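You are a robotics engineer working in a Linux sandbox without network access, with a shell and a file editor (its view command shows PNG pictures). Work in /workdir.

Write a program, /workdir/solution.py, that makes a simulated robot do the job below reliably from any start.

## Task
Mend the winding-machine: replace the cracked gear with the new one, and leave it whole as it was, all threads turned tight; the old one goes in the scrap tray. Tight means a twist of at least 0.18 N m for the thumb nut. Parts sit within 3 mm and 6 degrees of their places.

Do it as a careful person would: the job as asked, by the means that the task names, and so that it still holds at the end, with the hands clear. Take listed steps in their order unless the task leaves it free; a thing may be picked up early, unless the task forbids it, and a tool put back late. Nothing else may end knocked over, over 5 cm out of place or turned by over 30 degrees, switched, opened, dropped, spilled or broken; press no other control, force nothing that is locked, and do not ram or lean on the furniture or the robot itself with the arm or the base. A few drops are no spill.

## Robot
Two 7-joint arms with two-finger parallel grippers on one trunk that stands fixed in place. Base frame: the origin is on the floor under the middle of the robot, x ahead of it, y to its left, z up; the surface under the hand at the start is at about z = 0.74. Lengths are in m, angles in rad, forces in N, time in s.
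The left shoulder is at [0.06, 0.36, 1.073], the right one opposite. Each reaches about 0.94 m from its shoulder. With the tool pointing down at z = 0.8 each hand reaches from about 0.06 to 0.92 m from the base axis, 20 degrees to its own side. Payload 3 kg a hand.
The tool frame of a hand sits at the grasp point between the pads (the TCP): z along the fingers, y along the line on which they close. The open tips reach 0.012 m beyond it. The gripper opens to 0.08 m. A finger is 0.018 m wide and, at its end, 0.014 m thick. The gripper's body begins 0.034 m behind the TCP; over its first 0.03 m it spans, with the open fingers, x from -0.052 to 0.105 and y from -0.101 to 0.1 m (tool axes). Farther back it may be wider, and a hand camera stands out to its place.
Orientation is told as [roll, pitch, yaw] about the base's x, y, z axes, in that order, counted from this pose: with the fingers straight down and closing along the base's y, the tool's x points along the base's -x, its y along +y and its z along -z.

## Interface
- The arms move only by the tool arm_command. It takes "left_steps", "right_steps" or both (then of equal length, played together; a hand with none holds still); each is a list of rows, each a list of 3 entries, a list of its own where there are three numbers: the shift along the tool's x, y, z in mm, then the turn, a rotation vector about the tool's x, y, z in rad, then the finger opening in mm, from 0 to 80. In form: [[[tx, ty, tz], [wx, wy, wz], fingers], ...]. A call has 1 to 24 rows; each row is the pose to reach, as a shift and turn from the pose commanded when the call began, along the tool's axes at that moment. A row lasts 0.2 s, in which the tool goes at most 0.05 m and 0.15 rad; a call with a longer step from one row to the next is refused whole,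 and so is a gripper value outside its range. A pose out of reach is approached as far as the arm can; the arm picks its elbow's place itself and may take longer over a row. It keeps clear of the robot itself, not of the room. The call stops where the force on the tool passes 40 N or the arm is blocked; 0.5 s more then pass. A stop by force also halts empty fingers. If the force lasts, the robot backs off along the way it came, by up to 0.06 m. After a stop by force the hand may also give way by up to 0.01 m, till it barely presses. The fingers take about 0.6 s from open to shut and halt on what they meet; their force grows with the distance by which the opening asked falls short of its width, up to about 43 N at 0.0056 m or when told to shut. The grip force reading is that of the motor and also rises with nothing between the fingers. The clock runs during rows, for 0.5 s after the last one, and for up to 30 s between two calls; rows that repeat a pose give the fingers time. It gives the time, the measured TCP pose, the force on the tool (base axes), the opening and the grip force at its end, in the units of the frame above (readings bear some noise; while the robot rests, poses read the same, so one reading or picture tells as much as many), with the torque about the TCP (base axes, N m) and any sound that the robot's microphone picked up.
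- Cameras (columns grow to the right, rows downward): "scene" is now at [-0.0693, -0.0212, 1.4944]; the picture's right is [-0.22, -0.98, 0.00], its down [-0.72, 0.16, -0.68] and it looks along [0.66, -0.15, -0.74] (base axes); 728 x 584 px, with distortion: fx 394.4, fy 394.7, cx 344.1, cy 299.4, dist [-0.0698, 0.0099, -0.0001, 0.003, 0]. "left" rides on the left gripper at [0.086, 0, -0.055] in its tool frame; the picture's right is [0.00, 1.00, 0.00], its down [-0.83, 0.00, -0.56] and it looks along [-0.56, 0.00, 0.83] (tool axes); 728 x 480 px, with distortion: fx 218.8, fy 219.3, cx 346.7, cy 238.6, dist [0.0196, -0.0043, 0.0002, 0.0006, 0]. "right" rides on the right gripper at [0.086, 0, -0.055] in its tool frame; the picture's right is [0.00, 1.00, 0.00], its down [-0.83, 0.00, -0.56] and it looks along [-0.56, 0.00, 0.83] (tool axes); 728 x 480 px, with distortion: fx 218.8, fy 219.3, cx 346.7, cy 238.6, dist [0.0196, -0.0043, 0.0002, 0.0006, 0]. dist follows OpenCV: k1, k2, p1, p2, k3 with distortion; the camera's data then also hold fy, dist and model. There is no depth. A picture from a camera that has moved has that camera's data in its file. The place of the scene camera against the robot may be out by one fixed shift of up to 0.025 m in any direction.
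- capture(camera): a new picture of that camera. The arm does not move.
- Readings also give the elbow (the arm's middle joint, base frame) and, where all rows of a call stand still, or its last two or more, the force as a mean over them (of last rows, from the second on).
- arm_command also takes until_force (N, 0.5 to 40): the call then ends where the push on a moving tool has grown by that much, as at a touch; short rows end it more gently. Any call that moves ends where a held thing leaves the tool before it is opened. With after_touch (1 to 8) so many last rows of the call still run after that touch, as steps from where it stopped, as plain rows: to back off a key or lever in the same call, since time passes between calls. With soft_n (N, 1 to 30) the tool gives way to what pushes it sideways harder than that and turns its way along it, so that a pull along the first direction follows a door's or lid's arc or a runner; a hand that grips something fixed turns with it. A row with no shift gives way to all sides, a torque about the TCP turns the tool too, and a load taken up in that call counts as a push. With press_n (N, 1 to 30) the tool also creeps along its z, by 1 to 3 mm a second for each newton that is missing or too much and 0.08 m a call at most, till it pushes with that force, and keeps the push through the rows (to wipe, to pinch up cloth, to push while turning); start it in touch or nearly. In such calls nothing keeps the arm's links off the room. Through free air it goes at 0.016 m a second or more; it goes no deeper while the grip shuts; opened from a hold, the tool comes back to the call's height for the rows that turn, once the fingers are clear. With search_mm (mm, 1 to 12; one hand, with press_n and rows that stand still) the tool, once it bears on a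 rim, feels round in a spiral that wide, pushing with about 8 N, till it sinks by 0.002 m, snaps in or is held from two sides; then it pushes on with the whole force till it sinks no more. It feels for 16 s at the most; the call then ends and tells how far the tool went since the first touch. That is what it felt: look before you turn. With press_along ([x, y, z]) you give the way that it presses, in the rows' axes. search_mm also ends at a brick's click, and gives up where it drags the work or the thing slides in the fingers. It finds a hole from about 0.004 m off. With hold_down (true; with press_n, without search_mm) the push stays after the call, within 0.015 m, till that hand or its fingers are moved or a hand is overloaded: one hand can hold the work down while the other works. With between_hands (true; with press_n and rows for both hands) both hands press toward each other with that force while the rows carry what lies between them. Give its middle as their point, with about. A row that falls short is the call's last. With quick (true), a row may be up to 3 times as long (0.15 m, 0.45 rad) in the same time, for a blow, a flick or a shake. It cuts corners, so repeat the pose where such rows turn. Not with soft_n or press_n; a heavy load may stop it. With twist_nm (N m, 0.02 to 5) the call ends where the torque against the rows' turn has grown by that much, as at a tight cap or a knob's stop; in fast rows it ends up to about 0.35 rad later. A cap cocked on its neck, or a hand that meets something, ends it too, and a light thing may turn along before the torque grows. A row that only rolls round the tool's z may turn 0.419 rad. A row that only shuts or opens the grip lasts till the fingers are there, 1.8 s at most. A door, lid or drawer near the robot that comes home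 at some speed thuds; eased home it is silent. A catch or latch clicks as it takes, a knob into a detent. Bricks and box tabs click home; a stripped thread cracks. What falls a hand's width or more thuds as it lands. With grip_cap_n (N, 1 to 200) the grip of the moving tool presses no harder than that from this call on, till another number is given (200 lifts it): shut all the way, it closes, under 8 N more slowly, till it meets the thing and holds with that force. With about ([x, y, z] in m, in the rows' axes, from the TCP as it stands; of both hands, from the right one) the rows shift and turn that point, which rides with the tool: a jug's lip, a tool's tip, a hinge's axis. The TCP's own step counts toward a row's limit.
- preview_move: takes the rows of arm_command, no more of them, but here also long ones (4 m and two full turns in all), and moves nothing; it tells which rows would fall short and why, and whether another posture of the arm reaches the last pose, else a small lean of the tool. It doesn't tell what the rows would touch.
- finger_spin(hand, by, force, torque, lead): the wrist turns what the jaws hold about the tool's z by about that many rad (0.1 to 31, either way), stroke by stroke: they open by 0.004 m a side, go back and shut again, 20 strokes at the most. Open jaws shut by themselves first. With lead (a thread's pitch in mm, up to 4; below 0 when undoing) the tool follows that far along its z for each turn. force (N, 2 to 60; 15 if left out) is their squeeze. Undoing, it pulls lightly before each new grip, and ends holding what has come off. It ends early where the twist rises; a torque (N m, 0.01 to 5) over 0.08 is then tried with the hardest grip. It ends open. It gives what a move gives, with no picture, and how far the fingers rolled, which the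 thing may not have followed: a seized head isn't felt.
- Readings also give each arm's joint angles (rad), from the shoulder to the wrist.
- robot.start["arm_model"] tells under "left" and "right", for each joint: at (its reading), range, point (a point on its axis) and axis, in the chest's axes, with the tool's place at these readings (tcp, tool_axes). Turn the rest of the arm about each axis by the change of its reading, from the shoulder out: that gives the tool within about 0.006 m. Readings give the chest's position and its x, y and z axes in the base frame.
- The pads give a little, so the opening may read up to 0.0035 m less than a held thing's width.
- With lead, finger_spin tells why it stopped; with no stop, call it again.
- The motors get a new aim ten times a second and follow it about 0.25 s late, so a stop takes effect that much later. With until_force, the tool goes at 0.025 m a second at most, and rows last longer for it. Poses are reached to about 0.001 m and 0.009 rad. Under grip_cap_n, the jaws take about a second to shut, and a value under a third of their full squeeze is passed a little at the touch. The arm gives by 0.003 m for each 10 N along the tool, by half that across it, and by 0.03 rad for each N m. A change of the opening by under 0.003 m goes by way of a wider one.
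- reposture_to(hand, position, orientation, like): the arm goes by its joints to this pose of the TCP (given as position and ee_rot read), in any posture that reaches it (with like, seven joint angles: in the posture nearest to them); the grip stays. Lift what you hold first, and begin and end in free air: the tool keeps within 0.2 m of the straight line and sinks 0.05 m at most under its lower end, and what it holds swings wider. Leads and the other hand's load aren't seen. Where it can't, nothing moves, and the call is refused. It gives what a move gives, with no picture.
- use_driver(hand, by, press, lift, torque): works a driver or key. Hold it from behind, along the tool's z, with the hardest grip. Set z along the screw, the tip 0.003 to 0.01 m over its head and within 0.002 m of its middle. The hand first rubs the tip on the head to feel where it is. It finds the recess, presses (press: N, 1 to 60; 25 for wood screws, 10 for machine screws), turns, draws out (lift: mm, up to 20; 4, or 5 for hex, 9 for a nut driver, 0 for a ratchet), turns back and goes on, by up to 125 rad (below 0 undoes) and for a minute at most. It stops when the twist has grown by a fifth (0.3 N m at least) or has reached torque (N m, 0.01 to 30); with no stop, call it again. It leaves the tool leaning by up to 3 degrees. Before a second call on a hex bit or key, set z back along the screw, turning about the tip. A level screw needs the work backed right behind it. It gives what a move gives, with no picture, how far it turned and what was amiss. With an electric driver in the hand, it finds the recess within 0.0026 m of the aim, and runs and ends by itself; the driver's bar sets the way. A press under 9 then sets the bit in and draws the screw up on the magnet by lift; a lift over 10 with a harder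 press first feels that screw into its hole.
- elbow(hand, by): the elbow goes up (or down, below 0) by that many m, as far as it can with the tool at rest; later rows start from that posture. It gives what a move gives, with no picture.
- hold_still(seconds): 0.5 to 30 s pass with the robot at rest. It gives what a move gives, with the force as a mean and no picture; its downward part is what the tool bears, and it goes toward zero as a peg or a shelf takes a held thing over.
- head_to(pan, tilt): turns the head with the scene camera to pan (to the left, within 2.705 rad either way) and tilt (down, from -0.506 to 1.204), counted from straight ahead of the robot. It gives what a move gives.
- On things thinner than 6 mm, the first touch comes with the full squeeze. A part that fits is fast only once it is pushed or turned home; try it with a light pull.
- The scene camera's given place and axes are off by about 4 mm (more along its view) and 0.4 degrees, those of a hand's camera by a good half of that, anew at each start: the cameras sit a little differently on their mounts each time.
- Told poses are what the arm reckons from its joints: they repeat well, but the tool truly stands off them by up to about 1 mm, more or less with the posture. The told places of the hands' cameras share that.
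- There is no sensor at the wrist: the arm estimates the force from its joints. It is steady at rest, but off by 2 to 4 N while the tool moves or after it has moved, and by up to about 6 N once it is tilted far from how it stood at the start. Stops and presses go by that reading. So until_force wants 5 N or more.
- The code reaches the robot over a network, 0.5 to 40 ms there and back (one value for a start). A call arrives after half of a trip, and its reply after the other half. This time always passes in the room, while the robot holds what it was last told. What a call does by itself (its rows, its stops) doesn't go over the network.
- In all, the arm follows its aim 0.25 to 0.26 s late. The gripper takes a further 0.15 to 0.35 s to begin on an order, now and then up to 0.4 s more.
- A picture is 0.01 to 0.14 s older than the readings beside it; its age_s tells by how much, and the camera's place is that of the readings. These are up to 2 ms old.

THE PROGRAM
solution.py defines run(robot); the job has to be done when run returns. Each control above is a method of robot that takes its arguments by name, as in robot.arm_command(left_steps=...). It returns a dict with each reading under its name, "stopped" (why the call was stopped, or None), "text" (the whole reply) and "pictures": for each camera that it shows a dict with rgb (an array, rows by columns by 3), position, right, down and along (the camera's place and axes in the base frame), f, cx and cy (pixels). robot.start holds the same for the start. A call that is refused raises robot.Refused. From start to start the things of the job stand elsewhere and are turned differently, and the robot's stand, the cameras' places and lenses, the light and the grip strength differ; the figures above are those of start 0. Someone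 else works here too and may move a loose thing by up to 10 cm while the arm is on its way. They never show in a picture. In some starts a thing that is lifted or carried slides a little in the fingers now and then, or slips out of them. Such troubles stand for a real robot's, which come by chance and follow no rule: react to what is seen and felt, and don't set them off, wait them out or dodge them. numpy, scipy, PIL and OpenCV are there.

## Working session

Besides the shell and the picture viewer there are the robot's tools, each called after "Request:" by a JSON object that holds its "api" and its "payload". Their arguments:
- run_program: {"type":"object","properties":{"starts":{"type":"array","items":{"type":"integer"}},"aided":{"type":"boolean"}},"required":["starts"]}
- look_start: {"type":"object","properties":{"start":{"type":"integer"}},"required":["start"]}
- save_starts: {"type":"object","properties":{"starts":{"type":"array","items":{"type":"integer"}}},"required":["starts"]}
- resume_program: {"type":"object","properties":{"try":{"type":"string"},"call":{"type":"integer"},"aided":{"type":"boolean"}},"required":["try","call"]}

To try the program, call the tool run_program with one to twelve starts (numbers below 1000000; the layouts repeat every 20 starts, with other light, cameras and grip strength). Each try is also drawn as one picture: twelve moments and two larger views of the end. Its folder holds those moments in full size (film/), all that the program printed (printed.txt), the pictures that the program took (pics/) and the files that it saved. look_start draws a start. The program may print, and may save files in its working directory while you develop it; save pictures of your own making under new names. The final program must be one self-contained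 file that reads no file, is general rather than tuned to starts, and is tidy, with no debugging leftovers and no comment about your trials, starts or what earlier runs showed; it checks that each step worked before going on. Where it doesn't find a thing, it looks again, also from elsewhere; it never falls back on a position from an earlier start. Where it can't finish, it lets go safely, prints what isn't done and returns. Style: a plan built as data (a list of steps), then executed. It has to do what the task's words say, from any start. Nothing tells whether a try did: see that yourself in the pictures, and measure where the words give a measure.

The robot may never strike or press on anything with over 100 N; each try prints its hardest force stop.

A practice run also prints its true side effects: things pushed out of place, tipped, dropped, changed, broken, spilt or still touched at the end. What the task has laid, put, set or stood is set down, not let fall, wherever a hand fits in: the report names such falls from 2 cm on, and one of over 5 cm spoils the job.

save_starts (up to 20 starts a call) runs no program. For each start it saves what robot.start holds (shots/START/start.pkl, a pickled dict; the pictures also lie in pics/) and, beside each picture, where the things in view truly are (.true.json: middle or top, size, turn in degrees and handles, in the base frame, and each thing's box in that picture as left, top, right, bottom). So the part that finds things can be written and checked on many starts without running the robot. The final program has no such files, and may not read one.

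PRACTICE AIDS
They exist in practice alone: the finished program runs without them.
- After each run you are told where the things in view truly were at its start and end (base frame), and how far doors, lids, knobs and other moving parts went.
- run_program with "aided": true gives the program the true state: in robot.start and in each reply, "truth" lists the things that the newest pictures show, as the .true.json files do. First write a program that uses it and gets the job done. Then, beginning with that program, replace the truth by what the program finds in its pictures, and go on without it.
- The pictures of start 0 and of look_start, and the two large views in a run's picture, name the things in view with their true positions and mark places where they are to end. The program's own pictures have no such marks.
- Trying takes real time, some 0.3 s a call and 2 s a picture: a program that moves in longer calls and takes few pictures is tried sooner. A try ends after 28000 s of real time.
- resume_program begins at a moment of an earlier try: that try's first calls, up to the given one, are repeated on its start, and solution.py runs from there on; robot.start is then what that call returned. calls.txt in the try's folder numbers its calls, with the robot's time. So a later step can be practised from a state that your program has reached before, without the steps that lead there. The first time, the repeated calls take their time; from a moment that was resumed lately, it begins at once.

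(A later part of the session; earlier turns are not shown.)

```bash
cd /workdir && cat src/f_job.py; cat dev/log.py dev/sum.sh
```

```text
# ---------------------------------------------------------------- the job

TRIES = 6
TIGHT = 0.35         # N m; well over what the task asks for
STROKE = 4.55        # rad that the wrist turns a nut in one go
SLID = (3 * MM, 0.3 * MM, 3 * MM, 0.01, 0.03, 0.03)


class Job(Bench):
    """The steps of the plan. Each starts from what it sees, so it can be tried again."""

    def take_hold(self, part):
        hand = self.hand
        view = self.locate(part, self.from_close_by)
        if part.kind in (NEW_GEAR, CRACKED_GEAR) and not self.is_mounted(part):
            yaws = yaw_of(part.frame) + np.arange(6) * part.kind.period
            part.frame = pose(*part.frame[:3, 3], hexagon_yaw(view, part.frame, yaws))
        stance = self.stance(part)
        hand.align(raised(stance, above(hand.at, stance)))
        if hand.feel(stance, 12, pace=5 * MM):
            raise Setback(f"the fingers met something on their way to the {part.name}")
        hand.align(stance)
        hand.grip(part)

    def lift(self):
        """Draw the load straight up, off the mat or until it is free of its seat."""
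        hand, part = self.hand, self.hand.load
        frame, rise = hand.at @ hand.hold, 6 * MM
        if apart(frame, self.seat(part)) < 10 * MM:
            rise = max(rise, above(self.seat(part), frame) + part.kind.entry + CLEARANCE)
        if hand.feel(raised(hand.at, rise), part.kind.push, pace=4 * MM):
            raise Setback(f"the {part.name} does not come free")

    def set_down(self, stance):
        hand, part = self.hand, self.hand.load
        self.travel(raised(stance, CLEARANCE + 2 * MM))
        if not hand.feel(raised(stance, -8 * MM), 6, pace=2.5 * MM):
            raise Setback(f"nothing bears the {part.name}")
        rest = stance @ hand.hold
        hand.let_go()
        part.frame = rest
        self.clear_off(part)

    def clear_off(self, part):
        self.hand.go(raised(self.hand.at, part.kind.height - part.kind.grip + 28 * MM))

    def put_aside(self):
        part = self.hand.load
        self.travel(raised(self.berth(part), 30 * MM))
        self.set_down(self.berth(part, [self.screened(self.look(), self.others())]))

    def take_off(self, part):
        self.locate_winder()
        self.take_hold(part)
        if part.kind is NUT and self.is_mounted(part):
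            self.undo_thread(part)
        self.lift()
        self.put_aside()
        self.locate(part, self.from_close_by)

    def scrap(self, part):
        tray = self.tray
        if not self.right.reaches(tray.frame):
            if not self.left.reaches(part.frame):
                self.use(self.right)
                self.take_off(part)
            self.use(self.left)
            self.travel(raised(levelled(tray.frame), 0.15), 80 * MM)
            self.left.mount, _ = calibrated([self.left.shot()], self.left.told_mount)
        self.locate(tray, self.from_afar)
        self.take_hold(part)
        self.lift()
        places = all_round(raised(tray.frame, TRAY_FLOOR), 15 * DEG)
        self.set_down(self.easiest([place @ inverse(self.hand.hold) for place in places], part))
        view = self.locate(tray, self.from_afar)
        found = self.sight([view], part, part.frame)
        if found.share < part.kind.sure or apart(found.frame, tray.frame) > 20 * MM:
            raise Setback(f"the {part.name} does not lie in the tray")
        self.use(self.right)

    def check_hold(self):
        """Make sure that the load has not slid in the fingers."""
        hand, part = self.hand, self.hand.load
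        found = match([hand.look().within(hand.at)], part.kind.marks, hand.hold, SLID, (12, 8, 5, 3, 2, 2))
        if norm(gap(hand.hold, found.frame)[0]) > 3.5 * MM:
            raise Setback(f"the {part.name} has slid in the fingers")

    def insert(self, part, turn):
        """Bring the load onto its seat, turned by so much; where it catches, feel for the way in."""
        hand, kind = self.hand, part.kind
        places = all_round(turned(self.seat(part), turn), kind.seat_turn)
        home = self.easiest([place @ inverse(hand.hold) for place in places], part)
        self.travel(raised(home, kind.entry + CLEARANCE))
        self.check_hold()
        height = kind.entry + 4 * MM
        for probe in kind.probes:
            aim = turned(home, probe * DEG)
            hand.align(raised(aim, height))
            hand.feel(raised(aim, -8 * MM), kind.push, pace=2 * MM)
            if above(hand.at, home) > kind.proud:
                hand.go(raised(hand.at, 2 * MM))
                hand.feel_for_hole(kind.push + 3)
            if above(hand.at, home) <= kind.proud:
                return
            height = above(hand.at, home) + 3 * MM
            hand.go(raised(hand.at, 3 * MM))
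        raise Setback(f"the {part.name} does not go onto its seat")

    def confirm(self, part, view):
        """Make sure by a picture that the part sits in its place."""
        seat, kind = self.seat(part), part.kind
        found = self.sight([view], part, pose(*seat[:3, 3], yaw_of(seat if kind.period else part.frame), kind.lean))
        if found.share < kind.sure or apart(found.frame, seat) > 2.5 * MM:
            raise Setback(f"the {part.name} is not seen in its place")
        part.frame = found.frame
        if kind.period and abs(self.askew(part, part.frame, kind.period)) > 3.5 * DEG:
            raise Setback(f"the {part.name} is turned from how it stood")

    def askew(self, part, frame, period):
        return wrapped(yaw_of(frame) - yaw_of(self.seat(part)), period)

    def fit(self, part, mate=None):
        """Put a part on; if it has a mate, it is turned to engage that, and then back to how it stood."""
        hand, view, turn = self.hand, self.locate_winder(), 0.0
        if mate:
            turn = self.askew(mate, self.sight([view], mate, self.seat(mate)).frame, mate.kind.period)
            turn /= RATIO if mate.kind is PINION else 1
        self.take_hold(part)
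        if not self.is_mounted(part):
            self.lift()
            self.insert(part, turn)
        if part.kind is NUT:
            self.tighten(part)
        elif mate:
            hand.twist(-self.askew(part, hand.at @ hand.hold, part.kind.seat_turn), pace=0.05)
        hand.let_go()
        self.clear_off(part)
        self.confirm(part, self.locate_winder())

    def regrip(self, nut, stroke):
        """Take the nut anew, with room in the wrist for this stroke."""
        hand = self.hand
        hand.let_go()
        hand.twist(hand.yaw_room.mean() - stroke / 2)
        hand.grip(nut)

    def undo_thread(self, nut):
        hand = self.hand
        for stroke in range(1, 16):
            self.regrip(nut, STROKE)
            hand.twist(STROKE, THREAD_PITCH)
            if stroke * STROKE / TURN * THREAD_PITCH > THREAD_LENGTH:
                low = hand.at
                if not hand.feel(raised(low, 6 * MM), nut.kind.push, pace=2 * MM):
                    return
                hand.go(low)
        raise Setback(f"the {nut.name} does not come off")

    def tighten(self, nut):
        """Run the nut down, the last bit slowly, until two fresh grips in a row find it tight."""
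        hand, home = self.hand, raised(self.seat(nut), nut.kind.grip)
        left, slowly, firm = THREAD_LENGTH / THREAD_PITCH * TURN, False, 0
        for _ in range(40):
            stroke, pace, torque = (1.1, 0.05, TIGHT) if slowly else (STROKE, 0.41, TIGHT / 2)
            self.regrip(nut, -stroke)
            room = hand.yaw_room[0]
            stopped = hand.twist(-stroke, THREAD_PITCH * (above(hand.at, home) > MM), pace, twist_nm=torque)
            left -= hand.yaw_room[0] - room
            firm = firm + 1 if slowly and stopped else 0
            if firm == 2:
                return
            slowly = stopped or left < STROKE
        raise Setback(f"the {nut.name} does not come tight")

    def inspect(self, *parts):
        view = self.locate_winder()
        for part in parts:
            self.confirm(part, view)

    def recover(self):
        """Put down what the hand holds, and free the hand."""
        hand = self.hand
        try:
            if hand.load:
                self.lift()
                self.put_aside()
        except (Setback, self.robot.Refused):
            if hand.load:
                hand.feel(raised(hand.at, -0.15), 6)
        hand.let_go()
        hand.go(raised(hand.at, 30 * MM))


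PLAN = [
    (Job.survey,),
    (Job.take_off, "cone"),
    (Job.take_off, "cap"),
    (Job.take_off, "crank"),
    (Job.take_off, "first nut"),
    (Job.take_off, "second nut"),
    (Job.take_off, "bridge"),
    (Job.scrap, "cracked gear"),
    (Job.fit, "new gear", "pinion"),
    (Job.fit, "bridge"),
    (Job.fit, "first nut"),
    (Job.fit, "second nut"),
    (Job.fit, "crank", "new gear"),
    (Job.fit, "cap"),
    (Job.fit, "cone"),
    (Job.inspect, "new gear", "bridge", "first nut", "second nut", "crank", "cap", "cone"),
    (Job.withdraw,),
]


def describe(step):
    return " ".join([step[0].__name__.replace("_", " "), *step[1:2]])


def attempt(job, step):
    """Carry out one step, trying again after a setback; tells whether it was done."""
    action, *names = step
    for _ in range(TRIES):
        try:
            action(job, *map(job.things.get, names))
            return True
        except (Setback, job.robot.Refused) as trouble:
            print(f"{describe(step)}: {trouble}")
        try:
            job.recover()
        except (Setback, job.robot.Refused) as trouble:
            print(f"freeing the hand: {trouble}")
    return False


def run(robot):
    job = Job(robot)
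    for done, step in enumerate(PLAN):
        if not attempt(job, step):
            print("Not done:", ", ".join(map(describe, PLAN[done:])))
            attempt(job, PLAN[-1])
            return
    print("The winder is mended.")


# ================= dev logging =================
import pickle, time, functools, json, traceback
np.set_printoptions(precision=1, suppress=True, linewidth=220)
_log = open('log.txt', 'w')
class _S: t = 0; truth = []; job = None; n = 0; depth = 0; reply = None
def _p(*a): print('%6.1f' % _S.t, '  ' * _S.depth, *a, file=_log, flush=True)
def _f(F):
    if F is None: return 'None'
    return '(%.1f %.1f %.1f y%.1f t%.1f)' % (*(F[:3, 3] * 1000), yaw_of(F) / DEG, tilt_of(F) / DEG)
_NAMES = {'winder': 'winder base', 'new gear': 'gear', 'bridge': 'gear bridge', 'first nut': 'thumb nut', 'second nut': 'thumb nut', 'cap': 'axle cap', 'cone': 'winding cone'}
def _true(thing, F=None):
    F = thing.frame if F is None else F
    T = [t for t in _S.truth if t['name'] == _NAMES.get(thing.name, thing.name) and 'centre' in t]
    if not T or F is None: return ''
    t = min(T, key=lambda t: norm(np.array(t['centre']) - F[:3, 3]))
    G = pose(*t['centre'][:2], t['foot_top_z'][0], (t['yaw'] + (180 if thing.kind in (CRANK, BRIDGE) else 90)) * DEG)
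    if thing.kind is CRANK: G = G @ pose(.0164, 0, .001)
    if thing.kind is CRACKED_GEAR: G = G @ pose(-.003)
    return 'ERR %s yaw %.1f tilt %s' % ((F - G)[:3, 3] * 1000, wrapped(yaw_of(F) - yaw_of(G), 60 * DEG if thing.kind not in (CRANK, BRIDGE) else TURN) / DEG, t['tilt'])
class _Robot:
    def __init__(s, r): s._r = r; s.start = r.start; s.Refused = r.Refused
    def __getattr__(s, name):
        def call(**kw):
            try: o = getattr(s._r, name)(**kw)
            except s.Refused as e: _p('REFUSED', name, e); raise
            _S.t = o.get('time_s', _S.t); _S.reply = o
            t = o.get('truth')
            if t is not None: _S.truth = t['things'] if isinstance(t, dict) else t
            if name == 'arm_command':
                h = 'left' if 'left_steps' in kw else 'right'; rows = kw[h + '_steps']
                _p('.', h[0], len(rows), np.array(rows[-1][0]), '%.2f' % rows[-1][1][2], rows[-1][2], {k: v for k, v in kw.items() if 'steps' not in k} or '', '->', np.array(o[h + '_position']) * 1000, np.array(o[h + '_ee_rot']) / DEG,
                   'w%.1f' % (o[h + '_gripper_width'] * 1000), 'f', np.array(o[h + '_ft_force']), 'tz', o[h + '_wrist_torque'][2], 'q7', o[h + '_joint angles'][6], (o['stopped'] or '')[:110], 'HEARD %s' % o['heard'] if o.get('heard') else '')
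            if name == 'capture':
                _S.n += 1; pic = dict(o['pictures'][kw['camera']]); j = _S.job
                cv2.imwrite('p%03d.png' % _S.n, pic.pop('rgb')[:, :, ::-1])
                pic.update(at=j.hand.at, mount=j.hand.mount, told=j.hand.told_mount, w=j.hand.width, truth=_S.truth, load=j.hand.load and j.hand.load.name, hold=j.hand.hold, frames={k: v.frame for k, v in j.things.items()}, seats={k: v.seat for k, v in j.things.items()}, cam=kw['camera'])
                pickle.dump(pic, open('p%03d.pkl' % _S.n, 'wb')); _p('PIC', _S.n, kw['camera'])
            return o
        return call
def _wrap(cls, name, after=None, quiet=False):
    fn = getattr(cls, name)
    @functools.wraps(fn)
    def w(self, *a, **k):
        if not quiet: _p('>', name, *[x.name for x in a if isinstance(x, Thing)])
        _S.depth += 1
        try: r = fn(self, *a, **k)
        except Setback as e:
            if not getattr(e, 'told', 0): e.told = 1; _p('SETBACK', e)
            raise
        finally: _S.depth -= 1
        if after: after(self, r, *a, **k)
        return r
    setattr(cls, name, w)
for _n in ('survey', 'take_off', 'scrap', 'fit', 'inspect', 'withdraw', 'recover', 'search', 'put_aside', 'undo_thread', 'tighten', 'lift', 'check_hold'):
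    _wrap(Job, _n)
_wrap(Job, 'sight', lambda s, r, views, thing, guess, **k: _p('SIGHT', thing.name, _f(r.frame), 'moved', gap(guess, r.frame)[0] * 1000, 'share %.2f' % r.share, _true(thing, r.frame)), True)
_wrap(Job, 'take_hold', lambda s, r, p: _p('HELD', p.name, 'w%.1f' % (s.hand.width * 1000), _f(s.hand.hold), _true(p, s.hand.at @ s.hand.hold)))
_wrap(Job, 'insert', lambda s, r, p, *a: _p('INSERTED', p.name, 'turn', r and round(r / DEG, 1), 'rel', _f(inverse(s.seat(p)) @ s.hand.at @ s.hand.hold), _true(p, s.hand.at @ s.hand.hold)))
_match = match
def match(views, marks, guess, doubt=STANDING, *a, **k):
    r = _match(views, marks, guess, doubt, *a, **k)
    if doubt is SLID:
        h = _S.job.hand; _p('INHAND', h.load.name, np.concatenate(gap(guess, r.frame)) * 1000, 'share %.2f' % r.share, _true(h.load, h.at @ h.hold))
    return r
PLAN = [(getattr(Job, s[0].__name__),) + s[1:] for s in PLAN]
_init = Job.__init__
def _i(self, robot): _S.job = self; _init(self, robot)
Job.__init__ = _i
_run = run
def run(robot):
    try: _run(_Robot(robot))
    except Exception: _p(traceback.format_exc()); raise
    _p('END cpu %.0f' % time.process_time())
#!/bin/sh
# sum.sh NNN : setbacks and anomalies
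for d in runs/$1_*; do echo "== $d"; grep 'SETBACK\|> search\|REFUSED\|Trace\|HEARD [^ps]\|press_n' $d/log.txt | sed 's/  */ /g; s/\. [rl] 4 .*press_n.*->/FEEL/' | cut -c1-${2:-70} | tr '\n' '|'; echo; done
```

```bash
cd /workdir && dev/sum.sh 012 80; ls runs/012_start19 | head -30; cat dev/v3.py
```

```text
== runs/012_start0
 17.9 > search scrap tray|
== runs/012_start10
 20.0 > search scrap tray| 368.7 > search new gear|
== runs/012_start13
 18.2 > search scrap tray|
== runs/012_start16
 19.4 > search scrap tray|
== runs/012_start19
 18.8 > search scrap tray| 58.7 > search cone| 403.8 SETBACK the bridge has slid in the fingers| 455.2 FEEL [ 633.1 -150.5 797.8] [-0.2 -0.3 89.2] w35.4 f [0.6 4.6 7.3] tz 0.36| 748.5 SETBACK the cone has slid in the fingers| 800.1 FEEL [ 633.6 -193.6 853.2] [-0.1 0.4 -0.5] w29.1 f [-2.9 -0.8 7.3] tz 0.0| 821.3 FEEL [ 630.5 -195.1 853.4] [ 1.8 -0.7 3.8] w29.1 f [4.6 0.9 5.1] tz -0.09| 843.0 FEEL [ 632.9 -193.7 853.3] [-0.8 -0.7 -6.3] w29.1 f [ 1.6 -6.2 5.9] tz 0.| 864.9 FEEL [ 628.8 -195.6 853.8] [1. 0.7 8.9] w29.1 f [-2.1 -1. 8.7] tz 0.0 q7 | 886.7 FEEL [ 632.3 -194.2 853.6] [ 1.3 -1.3 -12.8] w29.1 f [-1.5 1. 5.7] tz -0.| 908.9 FEEL [ 630.9 -193.3 853.9] [-0.7 0.1 13.2] w29.1 f [ 1.2 -4.3 5.8] tz -0.| 931.1 FEEL [ 634.1 -195.5 853.8] [ 1.3 -0.5 -16.4] w29.1 f [ 2. -2.1 5.2] tz -0| 953.5 FEEL [ 629.1 -194.5 854. ] [-0.7 -0.3 18.3] w29.1 f [ 4.7 -2.6 7.8] tz -0| 966.2 FEEL [ 633.6 -196.7 854.1] [ 1.6 -0.5 -19.7] w29.1 f [-0.6 -1.1 -0.3] tz | 988.7 FEEL [ 633.2 -193. 853.9] [-0.3 0.6 23.1] w29.1 f [-2.4 -1.4 5.1] tz 0.02|1011.4 FEEL [ 627.7 -193.2 854.5] [ 1.5 -0.4 -26.1] w29.1 f [ 5.8 -2.1 7.6] tz -|1034.2 FEEL [ 634.3 -194.4 854.2] [ 1.8 -1.5 30.4] w29.1 f [-1.3 -0.1 5.7] tz -0|1034.9 SETBACK the cone does not go onto its seat|1065.0 SETBACK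 the cone has slid in the fingers|1092.6 SETBACK the cone has slid in the fingers|1134.9 FEEL [ 636.6 -195.5 860.8] [ 0.7 -0.3 0. ] w29.7 f [-0.6 -2.1 2.5] tz -0.|1156.4 FEEL [ 639.4 -193.3 859.8] [0.2 0.3 3.5] w29.7 f [-3. 0.8 6.9] tz -0.03 q|1178.0 FEEL [ 633.4 -192.9 860.1] [-0.6 -0.7 -6.5] w29.7 f [ 2.6 -4.2 8.4] tz 0.|1192.0 FEEL [ 635.1 -194.8 861. ] [0.7 0.3 9.9] w29.7 f [-1.2 -1.2 0.8] tz -0.17|1206.2 FEEL [ 632.1 -196.9 860.5] [ 1.8 -0.2 -11. ] w29.7 f [-0.9 -1.3 -0.5] tz |1221.3 FEEL [ 635.3 -193.9 860.2] [ 0.8 -0.1 15.6] w29.7 f [-1.1 -3.2 1.8] tz 0.|1244.1 FEEL [ 632.5 -192.6 850.7] [ -0.7 0.6 -17.5] w29.7 f [-0.3 -2.2 1.2] tz 0|1247.9 SETBACK the crank is turned from how it stood|1250.5 SETBACK the crank is turned from how it stood|1253.0 SETBACK the crank is turned from how it stood|1255.5 SETBACK the crank is turned from how it stood|1258.1 SETBACK the crank is turned from how it stood|1261.3 SETBACK the crank is turned from how it stood|
== runs/012_start2
 20.1 > search scrap tray| 383.4 FEEL [ 584.5 -121.6 806.7] [ 0.8 -0.7 0. ] w13.5 f [ 0.7 -0.1 1.3] tz 0.1|
== runs/012_start4
 17.8 > search scrap tray| 361.7 > search new gear| 761.4 FEEL [ 485.7 -121.2 805.4] [ -0.4 3.6 -30.2] w27.5 f [ 1. -1.9 -0.7] tz 0| 809.9 SETBACK the bridge is not seen in its place|
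== runs/012_start5
 17.4 > search new gear|
== runs/012_start6
 21.1 > search scrap tray| 389.8 SETBACK the new gear has slid in the fingers| 429.6 FEEL [634.1 -19.6 810.4] [ 0.4 -0.1 0.4] w13.3 f [ 1.6 2.1 -0.4] tz -0.07| 440.1 FEEL [634.1 -19.5 810.4] [0.8 0.1 2.6] w13.3 f [ 0.6 -0.9 -0.9] tz -0.15 | 450.8 FEEL [633.5 -20.6 810.4] [ 0.5 -0.1 -1.7] w13.3 f [-0.7 1.2 0.6] tz 0.01 | 468.3 FEEL [630.2 -20.7 810.4] [ 0.1 -0.4 5.3] w13.3 f [ 2.9 1.3 -3.3] tz 0.02 | 469.0 SETBACK the new gear does not go onto its seat| 538.8 FEEL [630.6 -52. 796.3] [-0.7 -0.4 91. ] w35.7 f [-1.2 2.4 -0.1] tz 0.18 |
== runs/012_start7
 18.0 > search scrap tray|
== runs/012_start8
 17.7 > search scrap tray|
== runs/012_start9
 18.0 > search new gear| 29.8 > search scrap tray|
calls.txt
film
film.png
log.txt
p001.pkl
p001.png
p002.pkl
p002.png
p003.pkl
p003.png
p004.pkl
p004.png
p005.pkl
p005.png
p006.pkl
p006.png
p007.pkl
p007.png
p008.pkl
p008.png
p009.pkl
p009.png
p010.pkl
p010.png
p011.pkl
p011.png
p012.pkl
p012.png
p013.pkl
p013.png
exec(open('dev/v2.py').read())
def P(run,n):
    run=glob.glob(f'runs/{run}')[0]
    p=pickle.load(open(f'{run}/p{n:03d}.pkl','rb')); p['rgb']=cv2.imread(f'{run}/p{n:03d}.png')[:,:,::-1]
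    v=View(p,p['at']@p['mount']).without(hand_in_picture(p['w']),p['at']); v.p=p; return v
class FakeRobot:
    start=pickle.load(open('shots/3/start.pkl','rb'))
def B(v):
    b=Job(FakeRobot)
    for k,t in b.things.items(): t.frame=v.p['frames'][k]; t.seat=v.p['seats'][k]
    b.hand.at=v.p['at']; b.hand.width=v.p['w']; b.hand.hold=v.p['hold']; b.hand.load=b.things.get(v.p['load'])
    if b.winder.frame is not None:
        b.mat=grid(nudged(levelled(b.winder.frame),(-.04,0,0)),(.325,.85),.004).reshape(-1,3)
    return b
PAL=np.array([(128,128,0),(128,0,128),(0,200,0),(0,0,255),(0,140,255),(255,255,255),(30,30,30)],np.uint8)
def lab(v): return np.hstack([v.rgb[:,:,::-1].astype(np.uint8),(PAL[v.labels]*(0.4+0.6*v.visible[...,None])).astype(np.uint8)])[::-1,::-1].copy()
def pics(run,pat):
    import re
    n=0;out=[]
    for l in open(glob.glob(f'runs/{run}')[0]+'/log.txt'):
        m=re.search(r'PIC (\d+)',l)
        if m: n=int(m.group(1))
        if re.search(pat,l) and n not in out: out.append(n)
    return out
```

```bash
cd /workdir && grep -h INHAND runs/012_*/log.txt | sed 's/  */ /g' | awk '{$1="";print}' | sort | cut -c1-140
```

```text
 INHAND bridge [ 0.1 -0. 0.2 -0.4 -0.7 5.9] share 0.82 ERR [0.5 0.5 0.2] yaw -0.8 tilt 0
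 INHAND bridge [ 0.1 0. -2.9 0.4 -3.3 -7.9] share 0.84 ERR [-0.7 0.6 3. ] yaw -0.1 tilt 0
 INHAND bridge [ 0.1 0. 0.1 1.6 -0.4 -2. ] share 0.81 ERR [-0.4 0.1 0.3] yaw -0.2 tilt 0
 INHAND bridge [ 0.1 0.1 0.1 0.3 -3. 3.5] share 0.85 ERR [0.4 0.3 0.2] yaw 0.1 tilt 0
 INHAND bridge [ 0.2 0. -4.6 -10.2 -1.6 -4.4] share 0.83 ERR [0.2 0.1 4.4] yaw 0.0 tilt 0
 INHAND bridge [ 0.3 -0. 0.2 -3.1 -0. -1.7] share 0.83 ERR [ 0.3 -0.8 1.2] yaw 0.1 tilt 0
 INHAND bridge [ 0.4 -0. -1.1 -3.9 -2.5 0.8] share 0.81 ERR [-0.5 -0. 1.8] yaw -0.4 tilt 0
 INHAND bridge [ 0.4 -0.1 -0.3 0.3 -2.7 0.3] share 0.76 ERR [-0.2 0.1 0.9] yaw -0.1 tilt 0
 INHAND bridge [ 0.4 0. -0.2 1.7 -1.4 0.4] share 0.80 ERR [-0.9 0.2 0.4] yaw -0.2 tilt 0
 INHAND bridge [ 0.5 -0. 0. -0.9 -2.9 1.1] share 0.84 ERR [0.2 0.7 0.5] yaw -0.2 tilt 1
 INHAND bridge [-0. 0. 0. 3.3 -7.3 -1.7] share 0.83 ERR [ 1.2 -0.3 1.5] yaw -0.1 tilt 1
 INHAND bridge [-0.1 -0.1 0.1 -1.3 0.7 0.7] share 0.85 ERR [0. 0.8 0.9] yaw -0.3 tilt 1
 INHAND bridge [-0.6 -0. 0.4 -3.6 -1.9 -0.4] share 0.78 ERR [-0.3 0.1 -0.4] yaw 0.0 tilt 0
 INHAND cap [ -1.6 -0. 1.1 -0.3 -10.4 1.1] share 0.87 ERR [ 0.8 -0.7 1.5] yaw 0.2 tilt 1
 INHAND cap [ 0.1 0.1 0.4 -0.2 1.6 0.8] share 0.94 ERR [-0.3 0.8 -0.1] yaw -0.5 tilt 1
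 INHAND cap [ 0.3 -0. -0.3 -0.1 2.7 -0.3] share 0.90 ERR [-0.1 0.6 0.7] yaw -0.3 tilt 0
 INHAND cap [ 0.3 0.1 0.6 -0.7 -0.2 1.1] share 1.00 ERR [ 0.6 0.2 -0.7] yaw -0.0 tilt 0
 INHAND cap [-0.1 0. 1.1 0. -5.1 0.5] share 1.00 ERR [-0.3 0.8 -1. ] yaw -0.1 tilt 0
 INHAND cap [-0.2 0. 0.8 -0.2 -2.3 0.6] share 1.00 ERR [ 1.1 -0.4 0. ] yaw 0.5 tilt 1
 INHAND cap [-0.3 -0. 0.7 0.2 -6.5 -1. ] share 1.00 ERR [ 0.6 -0.2 -0.4] yaw -0.4 tilt 0
 INHAND cap [-0.4 -0. 0.8 -0.2 -6.4 -0.2] share 1.00 ERR [-0.6 -0.1 0.4] yaw -0.3 tilt 3
 INHAND cap [-0.4 0. 1. -0.1 -1.5 0.9] share 1.00 ERR [0.2 0.9 0.4] yaw -0.2 tilt 0
 INHAND cap [-0.7 -0. 1.4 0.2 -7.4 -0.6] share 1.00 ERR [ 1.1 -0.4 -1.7] yaw -0.9 tilt 0
 INHAND cap [-0.8 -0. 1.3 0.2 -7.3 0.1] share 0.94 ERR [ 2. 0.9 -0.7] yaw 24.1 tilt 1
 INHAND cap [-1.1 0. 1.4 0.2 -9.6 -0.5] share 1.00 ERR [ 1.5 -1. -1.3] yaw -0.1 tilt 1
 INHAND cone [ -0.7 -0.2 -2.7 -3.8 30.3 -10.2] share 0.67 ERR [-0.5 0.1 3.1] yaw -11.1 tilt 0
 INHAND cone [ 0.7 -0.1 -3.4 -2.8 -45.2 11.2] share 0.61 ERR [ 1.6 -0.2 -0.9] yaw -9.0 tilt 0
 INHAND cone [ 1.3 -0.2 -2.2 -3.3 -23.3 -15. ] share 0.58 ERR [0.7 1. 0.6] yaw -14.9 tilt 1
 INHAND cone [ 2.1 -0.1 -3.9 -1.3 -40.6 13.5] share 0.58 ERR [ 0.1 0.4 -0. ] yaw -8.9 tilt 0
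 INHAND cone [ 2.4 -0.1 -3.5 -3.8 -51.7 -9.3] share 0.51 ERR [-0.8 0.1 0.3] yaw -9.2 tilt 1
 INHAND cone [ 3. -0. -4.3 -2.5 -46.4 -6.8] share 0.49 ERR [-0.2 -0.1 0. ] yaw -13.2 tilt 1
 INHAND cone [-0.2 0. 0.3 0.1 21.4 6.8] share 0.64 ERR [0.7 0.8 0.3] yaw -15.2 tilt 0
 INHAND cone [-0.3 0.4 -0.3 7.1 45.7 -9.9] share 0.72 ERR [1. 0.4 0.5] yaw -14.9 tilt 0
 INHAND cone [-0.5 -0.2 -0.1 -5. 9. 3.5] share 0.77 ERR [ 1.5 -0.1 2.3] yaw -12.6 tilt 1
 INHAND cone [-0.6 -0. -2.1 4.2 -8.7 0.5] share 0.74 ERR [2.6 0.4 2.2] yaw -11.8 tilt 1
 INHAND cone [-0.6 -0.1 0.3 3.2 15.4 12.1] share 0.62 ERR [ 1.1 -0.3 -0.5] yaw -15.3 tilt 0
 INHAND cone [-0.6 -0.2 0.5 2.9 17.6 -4.8] share 0.79 ERR [ 0.3 -0.9 -0.1] yaw -15.0 tilt 1
 INHAND cone [-0.6 -0.2 0.8 -4.3 21.8 -0.6] share 0.79 ERR [ 0.3 0.7 -0.5] yaw -15.3 tilt 0
 INHAND cone [-0.9 -0.3 0.3 -7.9 41.2 7.7] share 0.66 ERR [ 1. -0.8 1.3] yaw -14.7 tilt 1
 INHAND cone [-0.9 0. 0.3 0.1 16. -6.3] share 0.79 ERR [1.1 0.2 0.4] yaw -15.4 tilt 0
 INHAND cone [-1.6 0.2 -0.1 4.2 31.8 -4.5] share 0.65 ERR [1.6 0.3 1. ] yaw -12.5 tilt 1
 INHAND crank [ -0.7 0.1 -1. -6.2 21.6 -20.6] share 0.93 ERR [-0.5 0.8 0.5] yaw 0.5 tilt 1
 INHAND crank [ -0.8 0. 0.1 -0.1 25.7 -13.3] share 0.91 ERR [-0.5 0.6 -1.5] yaw 1.0 tilt 1
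 INHAND crank [-0.2 0.1 -0.7 -1.4 12.5 -5.6] share 0.93 ERR [-1.2 1. -0.1] yaw 0.1 tilt 0
 INHAND crank [-0.3 -0. -0. 5.7 9.7 12.8] share 0.85 ERR [ 0.7 0.5 -1. ] yaw -0.7 tilt 1
 INHAND crank [-0.3 -0.1 -0.5 0.7 19.3 14.7] share 0.93 ERR [ 0.3 -0.2 -0.4] yaw -1.6 tilt 0
 INHAND crank [-0.3 0. -0.1 5.3 12.5 -4.6] share 0.94 ERR [ 0. 0. -0.8] yaw 0.2 tilt 0
 INHAND crank [-0.5 -0. -0.1 -0.8 18.5 9.2] share 0.91 ERR [-1.2 0.3 -1.4] yaw -0.5 tilt 0
 INHAND crank [-0.6 0. -0.1 -0.8 18.7 -8.9] share 0.89 ERR [-0.3 1.1 -0.4] yaw 0.6 tilt 1
 INHAND crank [-0.7 -0. 0.6 5.6 28.9 15.9] share 0.91 ERR [-0.7 -0.3 -1.4] yaw -1.6 tilt 1
 INHAND crank [-0.9 -0. -0.2 1. 11.4 2.3] share 0.93 ERR [-0.5 0.5 -0.9] yaw -0.1 tilt 0
 INHAND crank [-1. -0.1 0.3 3.1 12.7 28.7] share 0.93 ERR [-0.4 0.9 0.1] yaw -2.3 tilt 1
 INHAND crank [-1.1 -0. 0. 0.9 11.4 -0.2] share 0.90 ERR [-0.6 -0.5 -1.7] yaw -0.1 tilt 1
 INHAND first nut [ 0.1 0.1 0.5 -1.2 -3.3 1.6] share 1.00 ERR [ 1. 0.3 -0.9] yaw -13.1 tilt 0
 INHAND first nut [ 0.7 -0. 0.2 -1.8 -19.2 1.3] share 0.93 ERR [0.3 0.2 0.6] yaw 7.0 tilt 0
 INHAND first nut [ 0.8 -0. 0.1 0.1 -2.9 -0.1] share 0.94 ERR [-0. 0.5 -0.1] yaw 28.6 tilt 0
 INHAND first nut [-0.1 0.1 1. -1.4 -5.8 0.5] share 0.96 ERR [0.8 0.3 0. ] yaw 2.7 tilt 1
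 INHAND first nut [-0.3 -0. 0.9 0.9 -2.8 0.1] share 0.96 ERR [ 1.2 -0. 0.5] yaw 6.0 tilt 0
 INHAND first nut [-0.5 -0. 0.9 0.2 1.3 -2.8] share 0.98 ERR [ 0.6 0.7 -0.1] yaw 6.9 tilt 0
 INHAND first nut [-0.7 -0. 0.4 -1.1 3. -1.7] share 0.85 ERR [0.5 0. 1.3] yaw 1.7 tilt 0
 INHAND first nut [-0.7 0. 0.8 -0.1 2.5 -2.3] share 0.98 ERR [ 0.2 -0.1 -1.3] yaw 5.9 tilt 0
 INHAND first nut [-1. -0. 0.9 -0.7 0.6 -1.4] share 0.93 ERR [1.9 0.6 0.2] yaw 5.1 tilt 1
 INHAND first nut [-1.1 -0. 1.3 0.6 -3.6 -1.3] share 0.96 ERR [ 0.6 -0. -1. ] yaw 1.8 tilt 0
 INHAND first nut [-1.2 0. 0.5 -0.4 -1.5 -4. ] share 0.98 ERR [1.1 0.1 0.5] yaw 3.8 tilt 0
 INHAND first nut [-1.3 -0. 0.4 -0.1 -0.1 -1.4] share 0.98 ERR [ 1.8 0.6 -0.6] yaw 20.0 tilt 0
 INHAND new gear [ 0. -0. -0.1 -1.2 -0.6 -8. ] share 0.72 ERR [-0.5 1. 1.1] yaw -0.2 tilt 0
 INHAND new gear [ 0. -0. -5.7 1. 0.8 12.6] share 0.76 ERR [-0.9 1.4 7.1] yaw -1.2 tilt 0
 INHAND new gear [ 0. -0.2 -0.2 -2.7 0.6 0.8] share 0.77 ERR [ 0.3 -0.6 1.4] yaw -0.2 tilt 0
 INHAND new gear [ 0.1 -0. -0.1 -0.7 0.1 -1.2] share 0.74 ERR [-0.2 0.3 1.2] yaw -0.4 tilt 0
 INHAND new gear [ 0.1 0.1 0. -2. -1.7 -2.1] share 0.78 ERR [-0.4 0.6 1.2] yaw 0.0 tilt 1
 INHAND new gear [ 0.2 -0. 0.1 -2.4 -7.4 0.6] share 0.76 ERR [-0.9 -1. 0.5] yaw -0.2 tilt 1
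 INHAND new gear [ 0.7 -0.3 -0.1 0.7 1.1 0.7] share 0.76 ERR [-1.5 -0.1 -0.2] yaw -0.2 tilt 0
 INHAND new gear [-0. -0.2 -0.1 -2.9 -3.8 -0.8] share 0.76 ERR [-0.4 0.7 0.7] yaw 0.2 tilt 1
 INHAND new gear [-0. 0. -0. 4.7 -4. 0.9] share 0.79 ERR [-0.2 0.4 0.9] yaw 0.1 tilt 1
 INHAND new gear [-0.1 -0.1 -2.9 2.1 1.6 4.5] share 0.76 ERR [-0. 1.3 2.9] yaw -0.8 tilt 0
 INHAND new gear [-0.1 0. -0.8 6.3 -2.5 0.7] share 0.79 ERR [0.3 0.3 1.6] yaw 0.4 tilt 1
 INHAND new gear [-0.2 0.2 -0.1 0.3 -2.3 0.8] share 0.75 ERR [-0.7 -0.6 0.7] yaw -0.3 tilt 0
 INHAND new gear [-0.4 0.2 -0.8 2.6 2.4 2.6] share 0.77 ERR [-0.4 0.6 1.5] yaw -0.1 tilt 0
 INHAND new gear [-0.5 0.1 0.1 0.6 7.8 -1.3] share 0.80 ERR [ 0.6 -0.2 1.9] yaw 0.3 tilt 1
 INHAND second nut [ -0.2 -0. 1.7 2.6 -10. -0.1] share 0.88 ERR [ 2.2 0.1 -1.9] yaw 6.2 tilt 1
 INHAND second nut [ 0.2 0. 0.3 0.2 -3.6 0.3] share 0.98 ERR [1. 0. 0.] yaw 5.1 tilt 0
 INHAND second nut [ 0.3 -0.1 0.1 2.6 -3.7 -0.3] share 0.99 ERR [1.4 0.2 0.3] yaw 0.8 tilt 0
 INHAND second nut [ 0.4 -0. 0.4 0.2 -6.9 -1.1] share 0.92 ERR [ 0.8 -0.1 0.2] yaw 0.8 tilt 0
 INHAND second nut [ 0.6 0. 0.2 -0.8 -2.4 0.5] share 0.97 ERR [-0.4 0.8 0.2] yaw 3.7 tilt 0
 INHAND second nut [ 0.7 0.1 0.2 -1.6 -2.8 -1.2] share 0.99 ERR [-0.4 -0.2 0.1] yaw 2.6 tilt 0
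 INHAND second nut [ 1. 0. 0.2 -2.4 -7.5 1.7] share 0.93 ERR [ 0.4 0.4 -0.4] yaw 0.8 tilt 0
 INHAND second nut [ 1.1 0. 0.5 1.2 -3.1 0.5] share 0.91 ERR [ 0.7 -1.3 -0.4] yaw 4.0 tilt 0
 INHAND second nut [-0.7 -0. 1. -0.4 5. 0.6] share 0.98 ERR [-0. 0.4 0. ] yaw 1.4 tilt 0
 INHAND second nut [-0.8 -0. 0.9 0.3 1.6 1.6] share 0.99 ERR [ 1.4 -1. -1.5] yaw -1.2 tilt 0
 INHAND second nut [-0.9 0. 0.7 -0.2 -1.9 0.2] share 0.94 ERR [ 2. -0.1 0.4] yaw 0.1 tilt 0
 INHAND second nut [-1.2 0. 1.3 -1.5 4.2 0.2] share 0.88 ERR [-0. 0.5 -0.8] yaw 4.7 tilt 0
```

```bash
cd /workdir && awk '$1>=25 && $1<=80' runs/012_start19/log.txt | cut -c1-190
```

```text
  34.4      . r 24 [ -10.2 -295.2   30.4] 3.14 80.0  -> [660.6 137.7 900.9] [ 0.2  0.2 -0.1] w80.1 f [-0.3 -0.6 -0.9] tz 0.04 q7 0.737  
  34.4      PIC 6 right
  34.4      SIGHT scrap tray (649.7 174.1 750.6 y0.1 t0.0) moved [-0.3  1.1 -0. ] share 0.28 ERR [-10.3 -10.9  -0.4] yaw 0.1 tilt 0
  34.4      SIGHT scrap tray (637.8 173.9 750.8 y-0.1 t0.0) moved [3.8 0.9 0.2] share 0.35 ERR [-22.2 -11.1  -0.2] yaw -0.1 tilt 0
  34.4      SIGHT scrap tray (649.7 158.0 750.6 y-0.1 t0.0) moved [3.7 1.  0. ] share 0.25 ERR [-10.3 -27.   -0.4] yaw -0.1 tilt 0
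  34.4      SIGHT scrap tray (659.8 185.1 751.0 y-0.1 t0.0) moved [-2.2  0.1  0.4] share 0.80 ERR [-0.2  0.1 -0. ] yaw -0.1 tilt 0
  34.4      SIGHT scrap tray (636.9 -146.7 750.6 y-0.0 t0.0) moved [ 2.4  3.3 -0. ] share 0.28 ERR [ -23.1 -331.7   -0.4] yaw -0.0 tilt 0
  34.4      SIGHT scrap tray (659.8 185.0 751.2 y-0.1 t0.1) moved [ 0.  -0.1  0.2] share 0.81 ERR [-0.2 -0.   0.2] yaw -0.1 tilt 0
  34.4  > take_off cone
  38.1    . r 8 [ -19.6 -287.7   -1.1] -0.00 80.0  -> [ 679.4 -149.2  902.1] [ 0.1 -0.5  0.3] w80.1 f [-1.   0.  -1.1] tz -0.08 q7 0.36  
  38.1    PIC 7 right
  38.1    SIGHT winder (634.4 -150.2 750.7 y-0.1 t0.0) moved [-0.1 -0.2  0.1] share 0.86 ERR [-0.6 -0.2 -0.3] yaw -0.1 tilt 0
  38.1    > take_hold cone
  39.2      . r 2 [ 45.3 -43.4  -0.2] 0.01 50.0  -> [ 635.2 -193.6  901.4] [ 0.  -0.1 -0.3] w50.1 f [ 0.1 -0.6  0.1] tz 0.0 q7 0.316  
  39.2      PIC 8 right
  39.2      SIGHT cone (634.6 -192.6 792.7 y-0.1 t0.0) moved [ 0.2  0.2 -0.1] share 0.92 ERR [-0.4  0.4 -0.3] yaw -15.1 tilt 0
  40.0      . r 1 [0.6 1.  0. ] -0.00 50.0  -> [ 634.4 -192.1  901.7] [-0.1  0.  -0.3] w50.1 f [ 0.1 -0.6  0.1] tz 0.06 q7 0.319  
  40.7      . r 1 [-0.2 -0.5  0.3] -0.00 50.0  -> [ 634.5 -192.2  901.7] [-0.1  0.  -0.3] w50.1 f [ 0.1 -0.7  0.1] tz 0.05 q7 0.319  
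  43.4      . r 11 [-0.1 -0.3 52. ] -0.00 50.0 {'until_force': 12} -> [ 634.3 -193.2  849.2] [-0.1  0.1  0.2] w50.1 f [-1.2 -0.7 -1.1] tz 0.18 q7 0.318  
  44.1      . r 1 [-0.3  0.6 -0.5] 0.01 50.0  -> [ 634.7 -192.2  850.5] [ 0.4  0.  -0.3] w50.1 f [-1.4 -0.9 -1.3] tz 0.08 q7 0.318  
  44.9      . r 1 [ 0.1 -0.4  0.8] -0.00 50.0  -> [ 634.4 -193.3  849.3] [-0.1  0.1 -0.3] w50.1 f [-1.  -0.6 -1.9] tz 0.11 q7 0.325  
  46.5      . r 1 [-0.  0. -0.] -0.00 0  -> [ 634.6 -193.2  849.4] [-0.1  0.1 -0.3] w29.7 f [-1.2 -0.2 -0.8] tz 0.08 q7 0.326  
  46.5    HELD cone w29.7 (0.3 0.0 -56.6 y0.2 t0.2) ERR [-0.2 -0.3 -0.2] yaw -14.1 tilt 1
  46.5    > lift
  48.2      . r 6 [  0.  -0. -21.] -0.00 0 {'until_force': 7.0} -> [ 634.5 -193.3  870.3] [-0.1  0.1 -0.3] w29.7 f [-2.1  0.  -0.6] tz -0.03 q7 0.323  
  48.2    > put_aside
  49.4      . r 2 [  0.1  -0.1 -27.5] -0.00 0  -> [ 634.4 -192.5  897.4] [-0.2  0.1 -0.3] w29.7 f [-1.6  0.2 -2.1] tz 0.03 q7 0.319  
  52.5      . r 13 [146.  280.9  -0.9] -0.00 0  -> [489.2  88.1 897. ] [-0.3 -0.1  0.1] w29.4 f [-0.8 -1.2 -1.7] tz -0.08 q7 0.892  
  53.7      . r 3 [-0.6  1.3 59.8] 0.01 0  -> [489.8  89.7 837.3] [-0.1 -0.1 -0.3] w25.8 f [-0.6 -0.1 -0.1] tz 0.1 q7 0.918  
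  53.7      PIC 9 right
  54.7      . r 2 [-24.   -0.4  18.1] -0.00 0  -> [518.9  91.2 838.6] [ 0.5 -0.5 -0.4] w25.2 f [ 0.6 -2.3 31.6] tz -0.01 q7 0.881  
  55.9      . r 16 [ 5.4 -2.5 39.3] -0.00 0 {'until_force': 6} -> [520.3  90.7 838.5] [ 0.5 -0.8 -0.5] w25.2 f [-1.8 -2.1  2.4] tz 0.09 q7 0.885 stopped in row 3 (right hand): the force on t
  57.0      . r 1 [-0.  0. -0.] 0.00 50.0  -> [520.6  90.9 837.2] [ 0.5 -0.7 -0.5] w50.4 f [-1.3 -1.  -1.2] tz 0.09 q7 0.885  
  57.9      . r 2 [ -0.6   0.5 -52.2] -0.00 50.0  -> [519.8  91.3 889.8] [ 0.5 -0.8 -0.5] w50.4 f [-0.6  0.3 -0.6] tz -0.06 q7 0.871  
  58.7    . r 1 [ 6.2 -2.6 29.9] -0.01 50.0  -> [514.9  89.  861.2] [ 0.1 -0.2  0. ] w50.4 f [-0.7  0.3 -0.3] tz 0.05 q7 0.871  
  58.7    PIC 10 right
  58.7    SIGHT cone (516.2 91.1 750.6 y-0.1 t0.0) moved [ 2.2  2.1 -0. ] share 0.15 ERR [26.2  1.1 -0.4] yaw -13.1 tilt 0
  58.7    > search cone
  59.7      . r 2 [-44.2   0.1 -39.4] 0.00 50.0  -> [558.6  89.1 899.4] [-0.3  0.4  0.1] w50.4 f [-0.4  0.1 -0.5] tz -0.01 q7 0.808  
  59.7      PIC 11 right
  59.7      SIGHT cone (489.3 90.5 750.7 y0.0 t0.0) moved [-0.7  1.5  0.1] share 0.99 ERR [-0.7  0.5 -0.3] yaw -13.0 tilt 0
  59.7      SIGHT cone (489.3 90.5 750.7 y0.0 t0.0) moved [15.3  1.5  0.1] share 0.99 ERR [-0.7  0.5 -0.3] yaw -13.0 tilt 0
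  59.7      SIGHT cone (489.4 90.5 750.7 y0.0 t0.0) moved [-16.6   1.5   0.1] share 1.00 ERR [-0.6  0.5 -0.3] yaw -13.0 tilt 0
  59.7      SIGHT cone (634.3 -192.8 792.7 y-0.1 t0.0) moved [0. 0. 0.] share 0.00 ERR [ 144.3 -282.8   41.7] yaw -13.1 tilt 0
  59.7      SIGHT cone (489.3 90.5 750.8 y0.0 t0.1) moved [-0.1 -0.   0.1] share 0.99 ERR [-0.7  0.5 -0.2] yaw -13.0 tilt 0
  60.8    . r 2 [69.   1.8 40. ] 0.00 50.0  -> [489.7  90.9 859.6] [ 0.1 -0.4  0. ] w50.4 f [-0.9 -0.4  0.2] tz 0.02 q7 0.908  
  60.8    PIC 12 right
  60.8    SIGHT cone (489.8 90.2 750.7 y0.0 t0.0) moved [ 0.5 -0.4 -0. ] share 0.97 ERR [-0.2  0.2 -0.3] yaw -13.0 tilt 0
  60.8  > take_off cap
  63.3    . r 8 [-190.2 -240.8  -40.5] -0.00 50.0  -> [ 679.1 -151.   900.7] [ 0.3  0.4 -0.3] w50.4 f [-1.3 -0.8 -0.1] tz 0.02 q7 0.365  
  63.3    PIC 13 right
  63.3    SIGHT winder (634.5 -150.1 750.9 y-0.1 t0.0) moved [0.1 0.1 0.1] share 0.93 ERR [-0.5 -0.1 -0.1] yaw -0.1 tilt 0
  63.3    > take_hold cap
  64.8      . r 2 [44.3 30.3 56. ] -0.00 36.0  -> [ 634.2 -121.   843.9] [-0.3 -0.2  0. ] w36.3 f [ 0.2 -0.5 -0.3] tz 0.03 q7 0.457  
  64.8      PIC 14 right
  64.8      SIGHT cap (634.5 -119.9 804.9 y-0.1 t0.0) moved [-0.2  0.2  0. ] share 1.00 ERR [-0.5  0.1 -0.1] yaw -0.1 tilt 0
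  65.6      . r 1 [-0.3  1.1 -0. ] 0.00 36.0  -> [ 634.4 -119.6  844. ] [-0.3 -0.2  0. ] w36.3 f [-0.1 -0.5 -0.1] tz 0.03 q7 0.459  
  66.4      . r 1 [-0.1 -0.3  0.1] 0.00 36.0  -> [ 634.2 -119.9  843.9] [ 0.3  0.1 -0.4] w36.3 f [-1.1 -0.5 -0.5] tz -0.01 q7 0.454  
  67.9      . r 5 [-0.3 -0.1 24.5] -0.01 36.0 {'until_force': 12} -> [ 634.8 -119.8  819.6] [0.2 0.1 0.2] w36.3 f [ 0.3 -0.3  0.4] tz 0.08 q7 0.449  
  68.6      . r 1 [ 0.3 -0.1  0.2] 0.01 36.0  -> [ 635.3 -120.6  819.8] [-0.2 -0.2 -0.2] w36.3 f [ 0.5 -1.  -0.5] tz 0.1 q7 0.461  
  69.3      . r 1 [0.9 0.7 0.4] -0.00 36.0  -> [ 633.8 -119.   818.5] [-0.2 -0.1 -0.1] w36.3 f [ 0.5 -1.  -0.4] tz 0.04 q7 0.464  
  70.6      . r 1 [-0.  0. -0.] -0.00 0  -> [ 634.  -119.5  818.5] [-0.1  0.4 -0.2] w17.1 f [ 0.1 -2.7  0.2] tz 0.01 q7 0.459  HEARD pop
  70.6    HELD cap w17.1 (0.6 0.0 -13.6 y0.0 t0.2) ERR [-0.5  0.5 -0.1] yaw -0.2 tilt 0
  70.6    > lift
  72.2      . r 5 [  0.1  -0.  -18. ] 0.00 0 {'until_force': 16.0} -> [ 633.7 -119.4  837. ] [-0.1  0.4 -0.2] w17.1 f [-0.3 -1.3 -1.3] tz -0.08 q7 0.456  
  72.2    > put_aside
  73.0      . r 1 [  0.1  -0.  -17.8] 0.00 0  -> [ 633.6 -119.3  854.5] [ 0.   0.3 -0.2] w17.1 f [-1.3 -1.3 -1.5] tz -0.07 q7 0.452  
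  74.5      . r 5 [100.2  -7.9   0.2] -0.00 0  -> [ 532.7 -126.9  854.3] [-0.3 -0.1 -0.1] w17.1 f [-0.3  0.3 -0.2] tz 0.02 q7 0.522  
  75.7      . r 3 [-0.5  0.3 60.1] 0.00 0  -> [ 533.8 -126.5  795.1] [ 0.  -0.4 -0.2] w17.1 f [-0.3 -0.6  0.1] tz 0.1 q7 0.546  
  75.7      PIC 15 right
  76.5      . r 1 [-0.   0.  -6.6] 0.00 0  -> [ 534.1 -126.9  801. ] [ 0.  -0.3 -0.2] w17.1 f [-1.1  0.  -0.5] tz 0.12 q7 0.543  
  77.2      . r 1 [ 0.8 -0.1 -0.8] -0.00 0  -> [ 533.  -127.   802.2] [ 0.  -0.4 -0.2] w17.1 f [-0.8 -0.1 -0.7] tz 0.18 q7 0.543  
  78.1      . r 2 [-0.2  0.1 26. ] -0.00 0  -> [ 533.6 -127.1  776.2] [-0.4  0.1 -0.2] w17.1 f [-0.9 -0.2 -0.3] tz 0.15 q7 0.553  
  79.9      . r 8 [ 0.2  0.3 20. ] -0.00 0 {'until_force': 6} -> [ 533.1 -127.1  764.8] [-0.4  0.2  0.3] w17.1 f [ 0.2 -0.8 -0.6] tz 0.15 q7 0.552 stopped in row 6 (right hand): the force on
```

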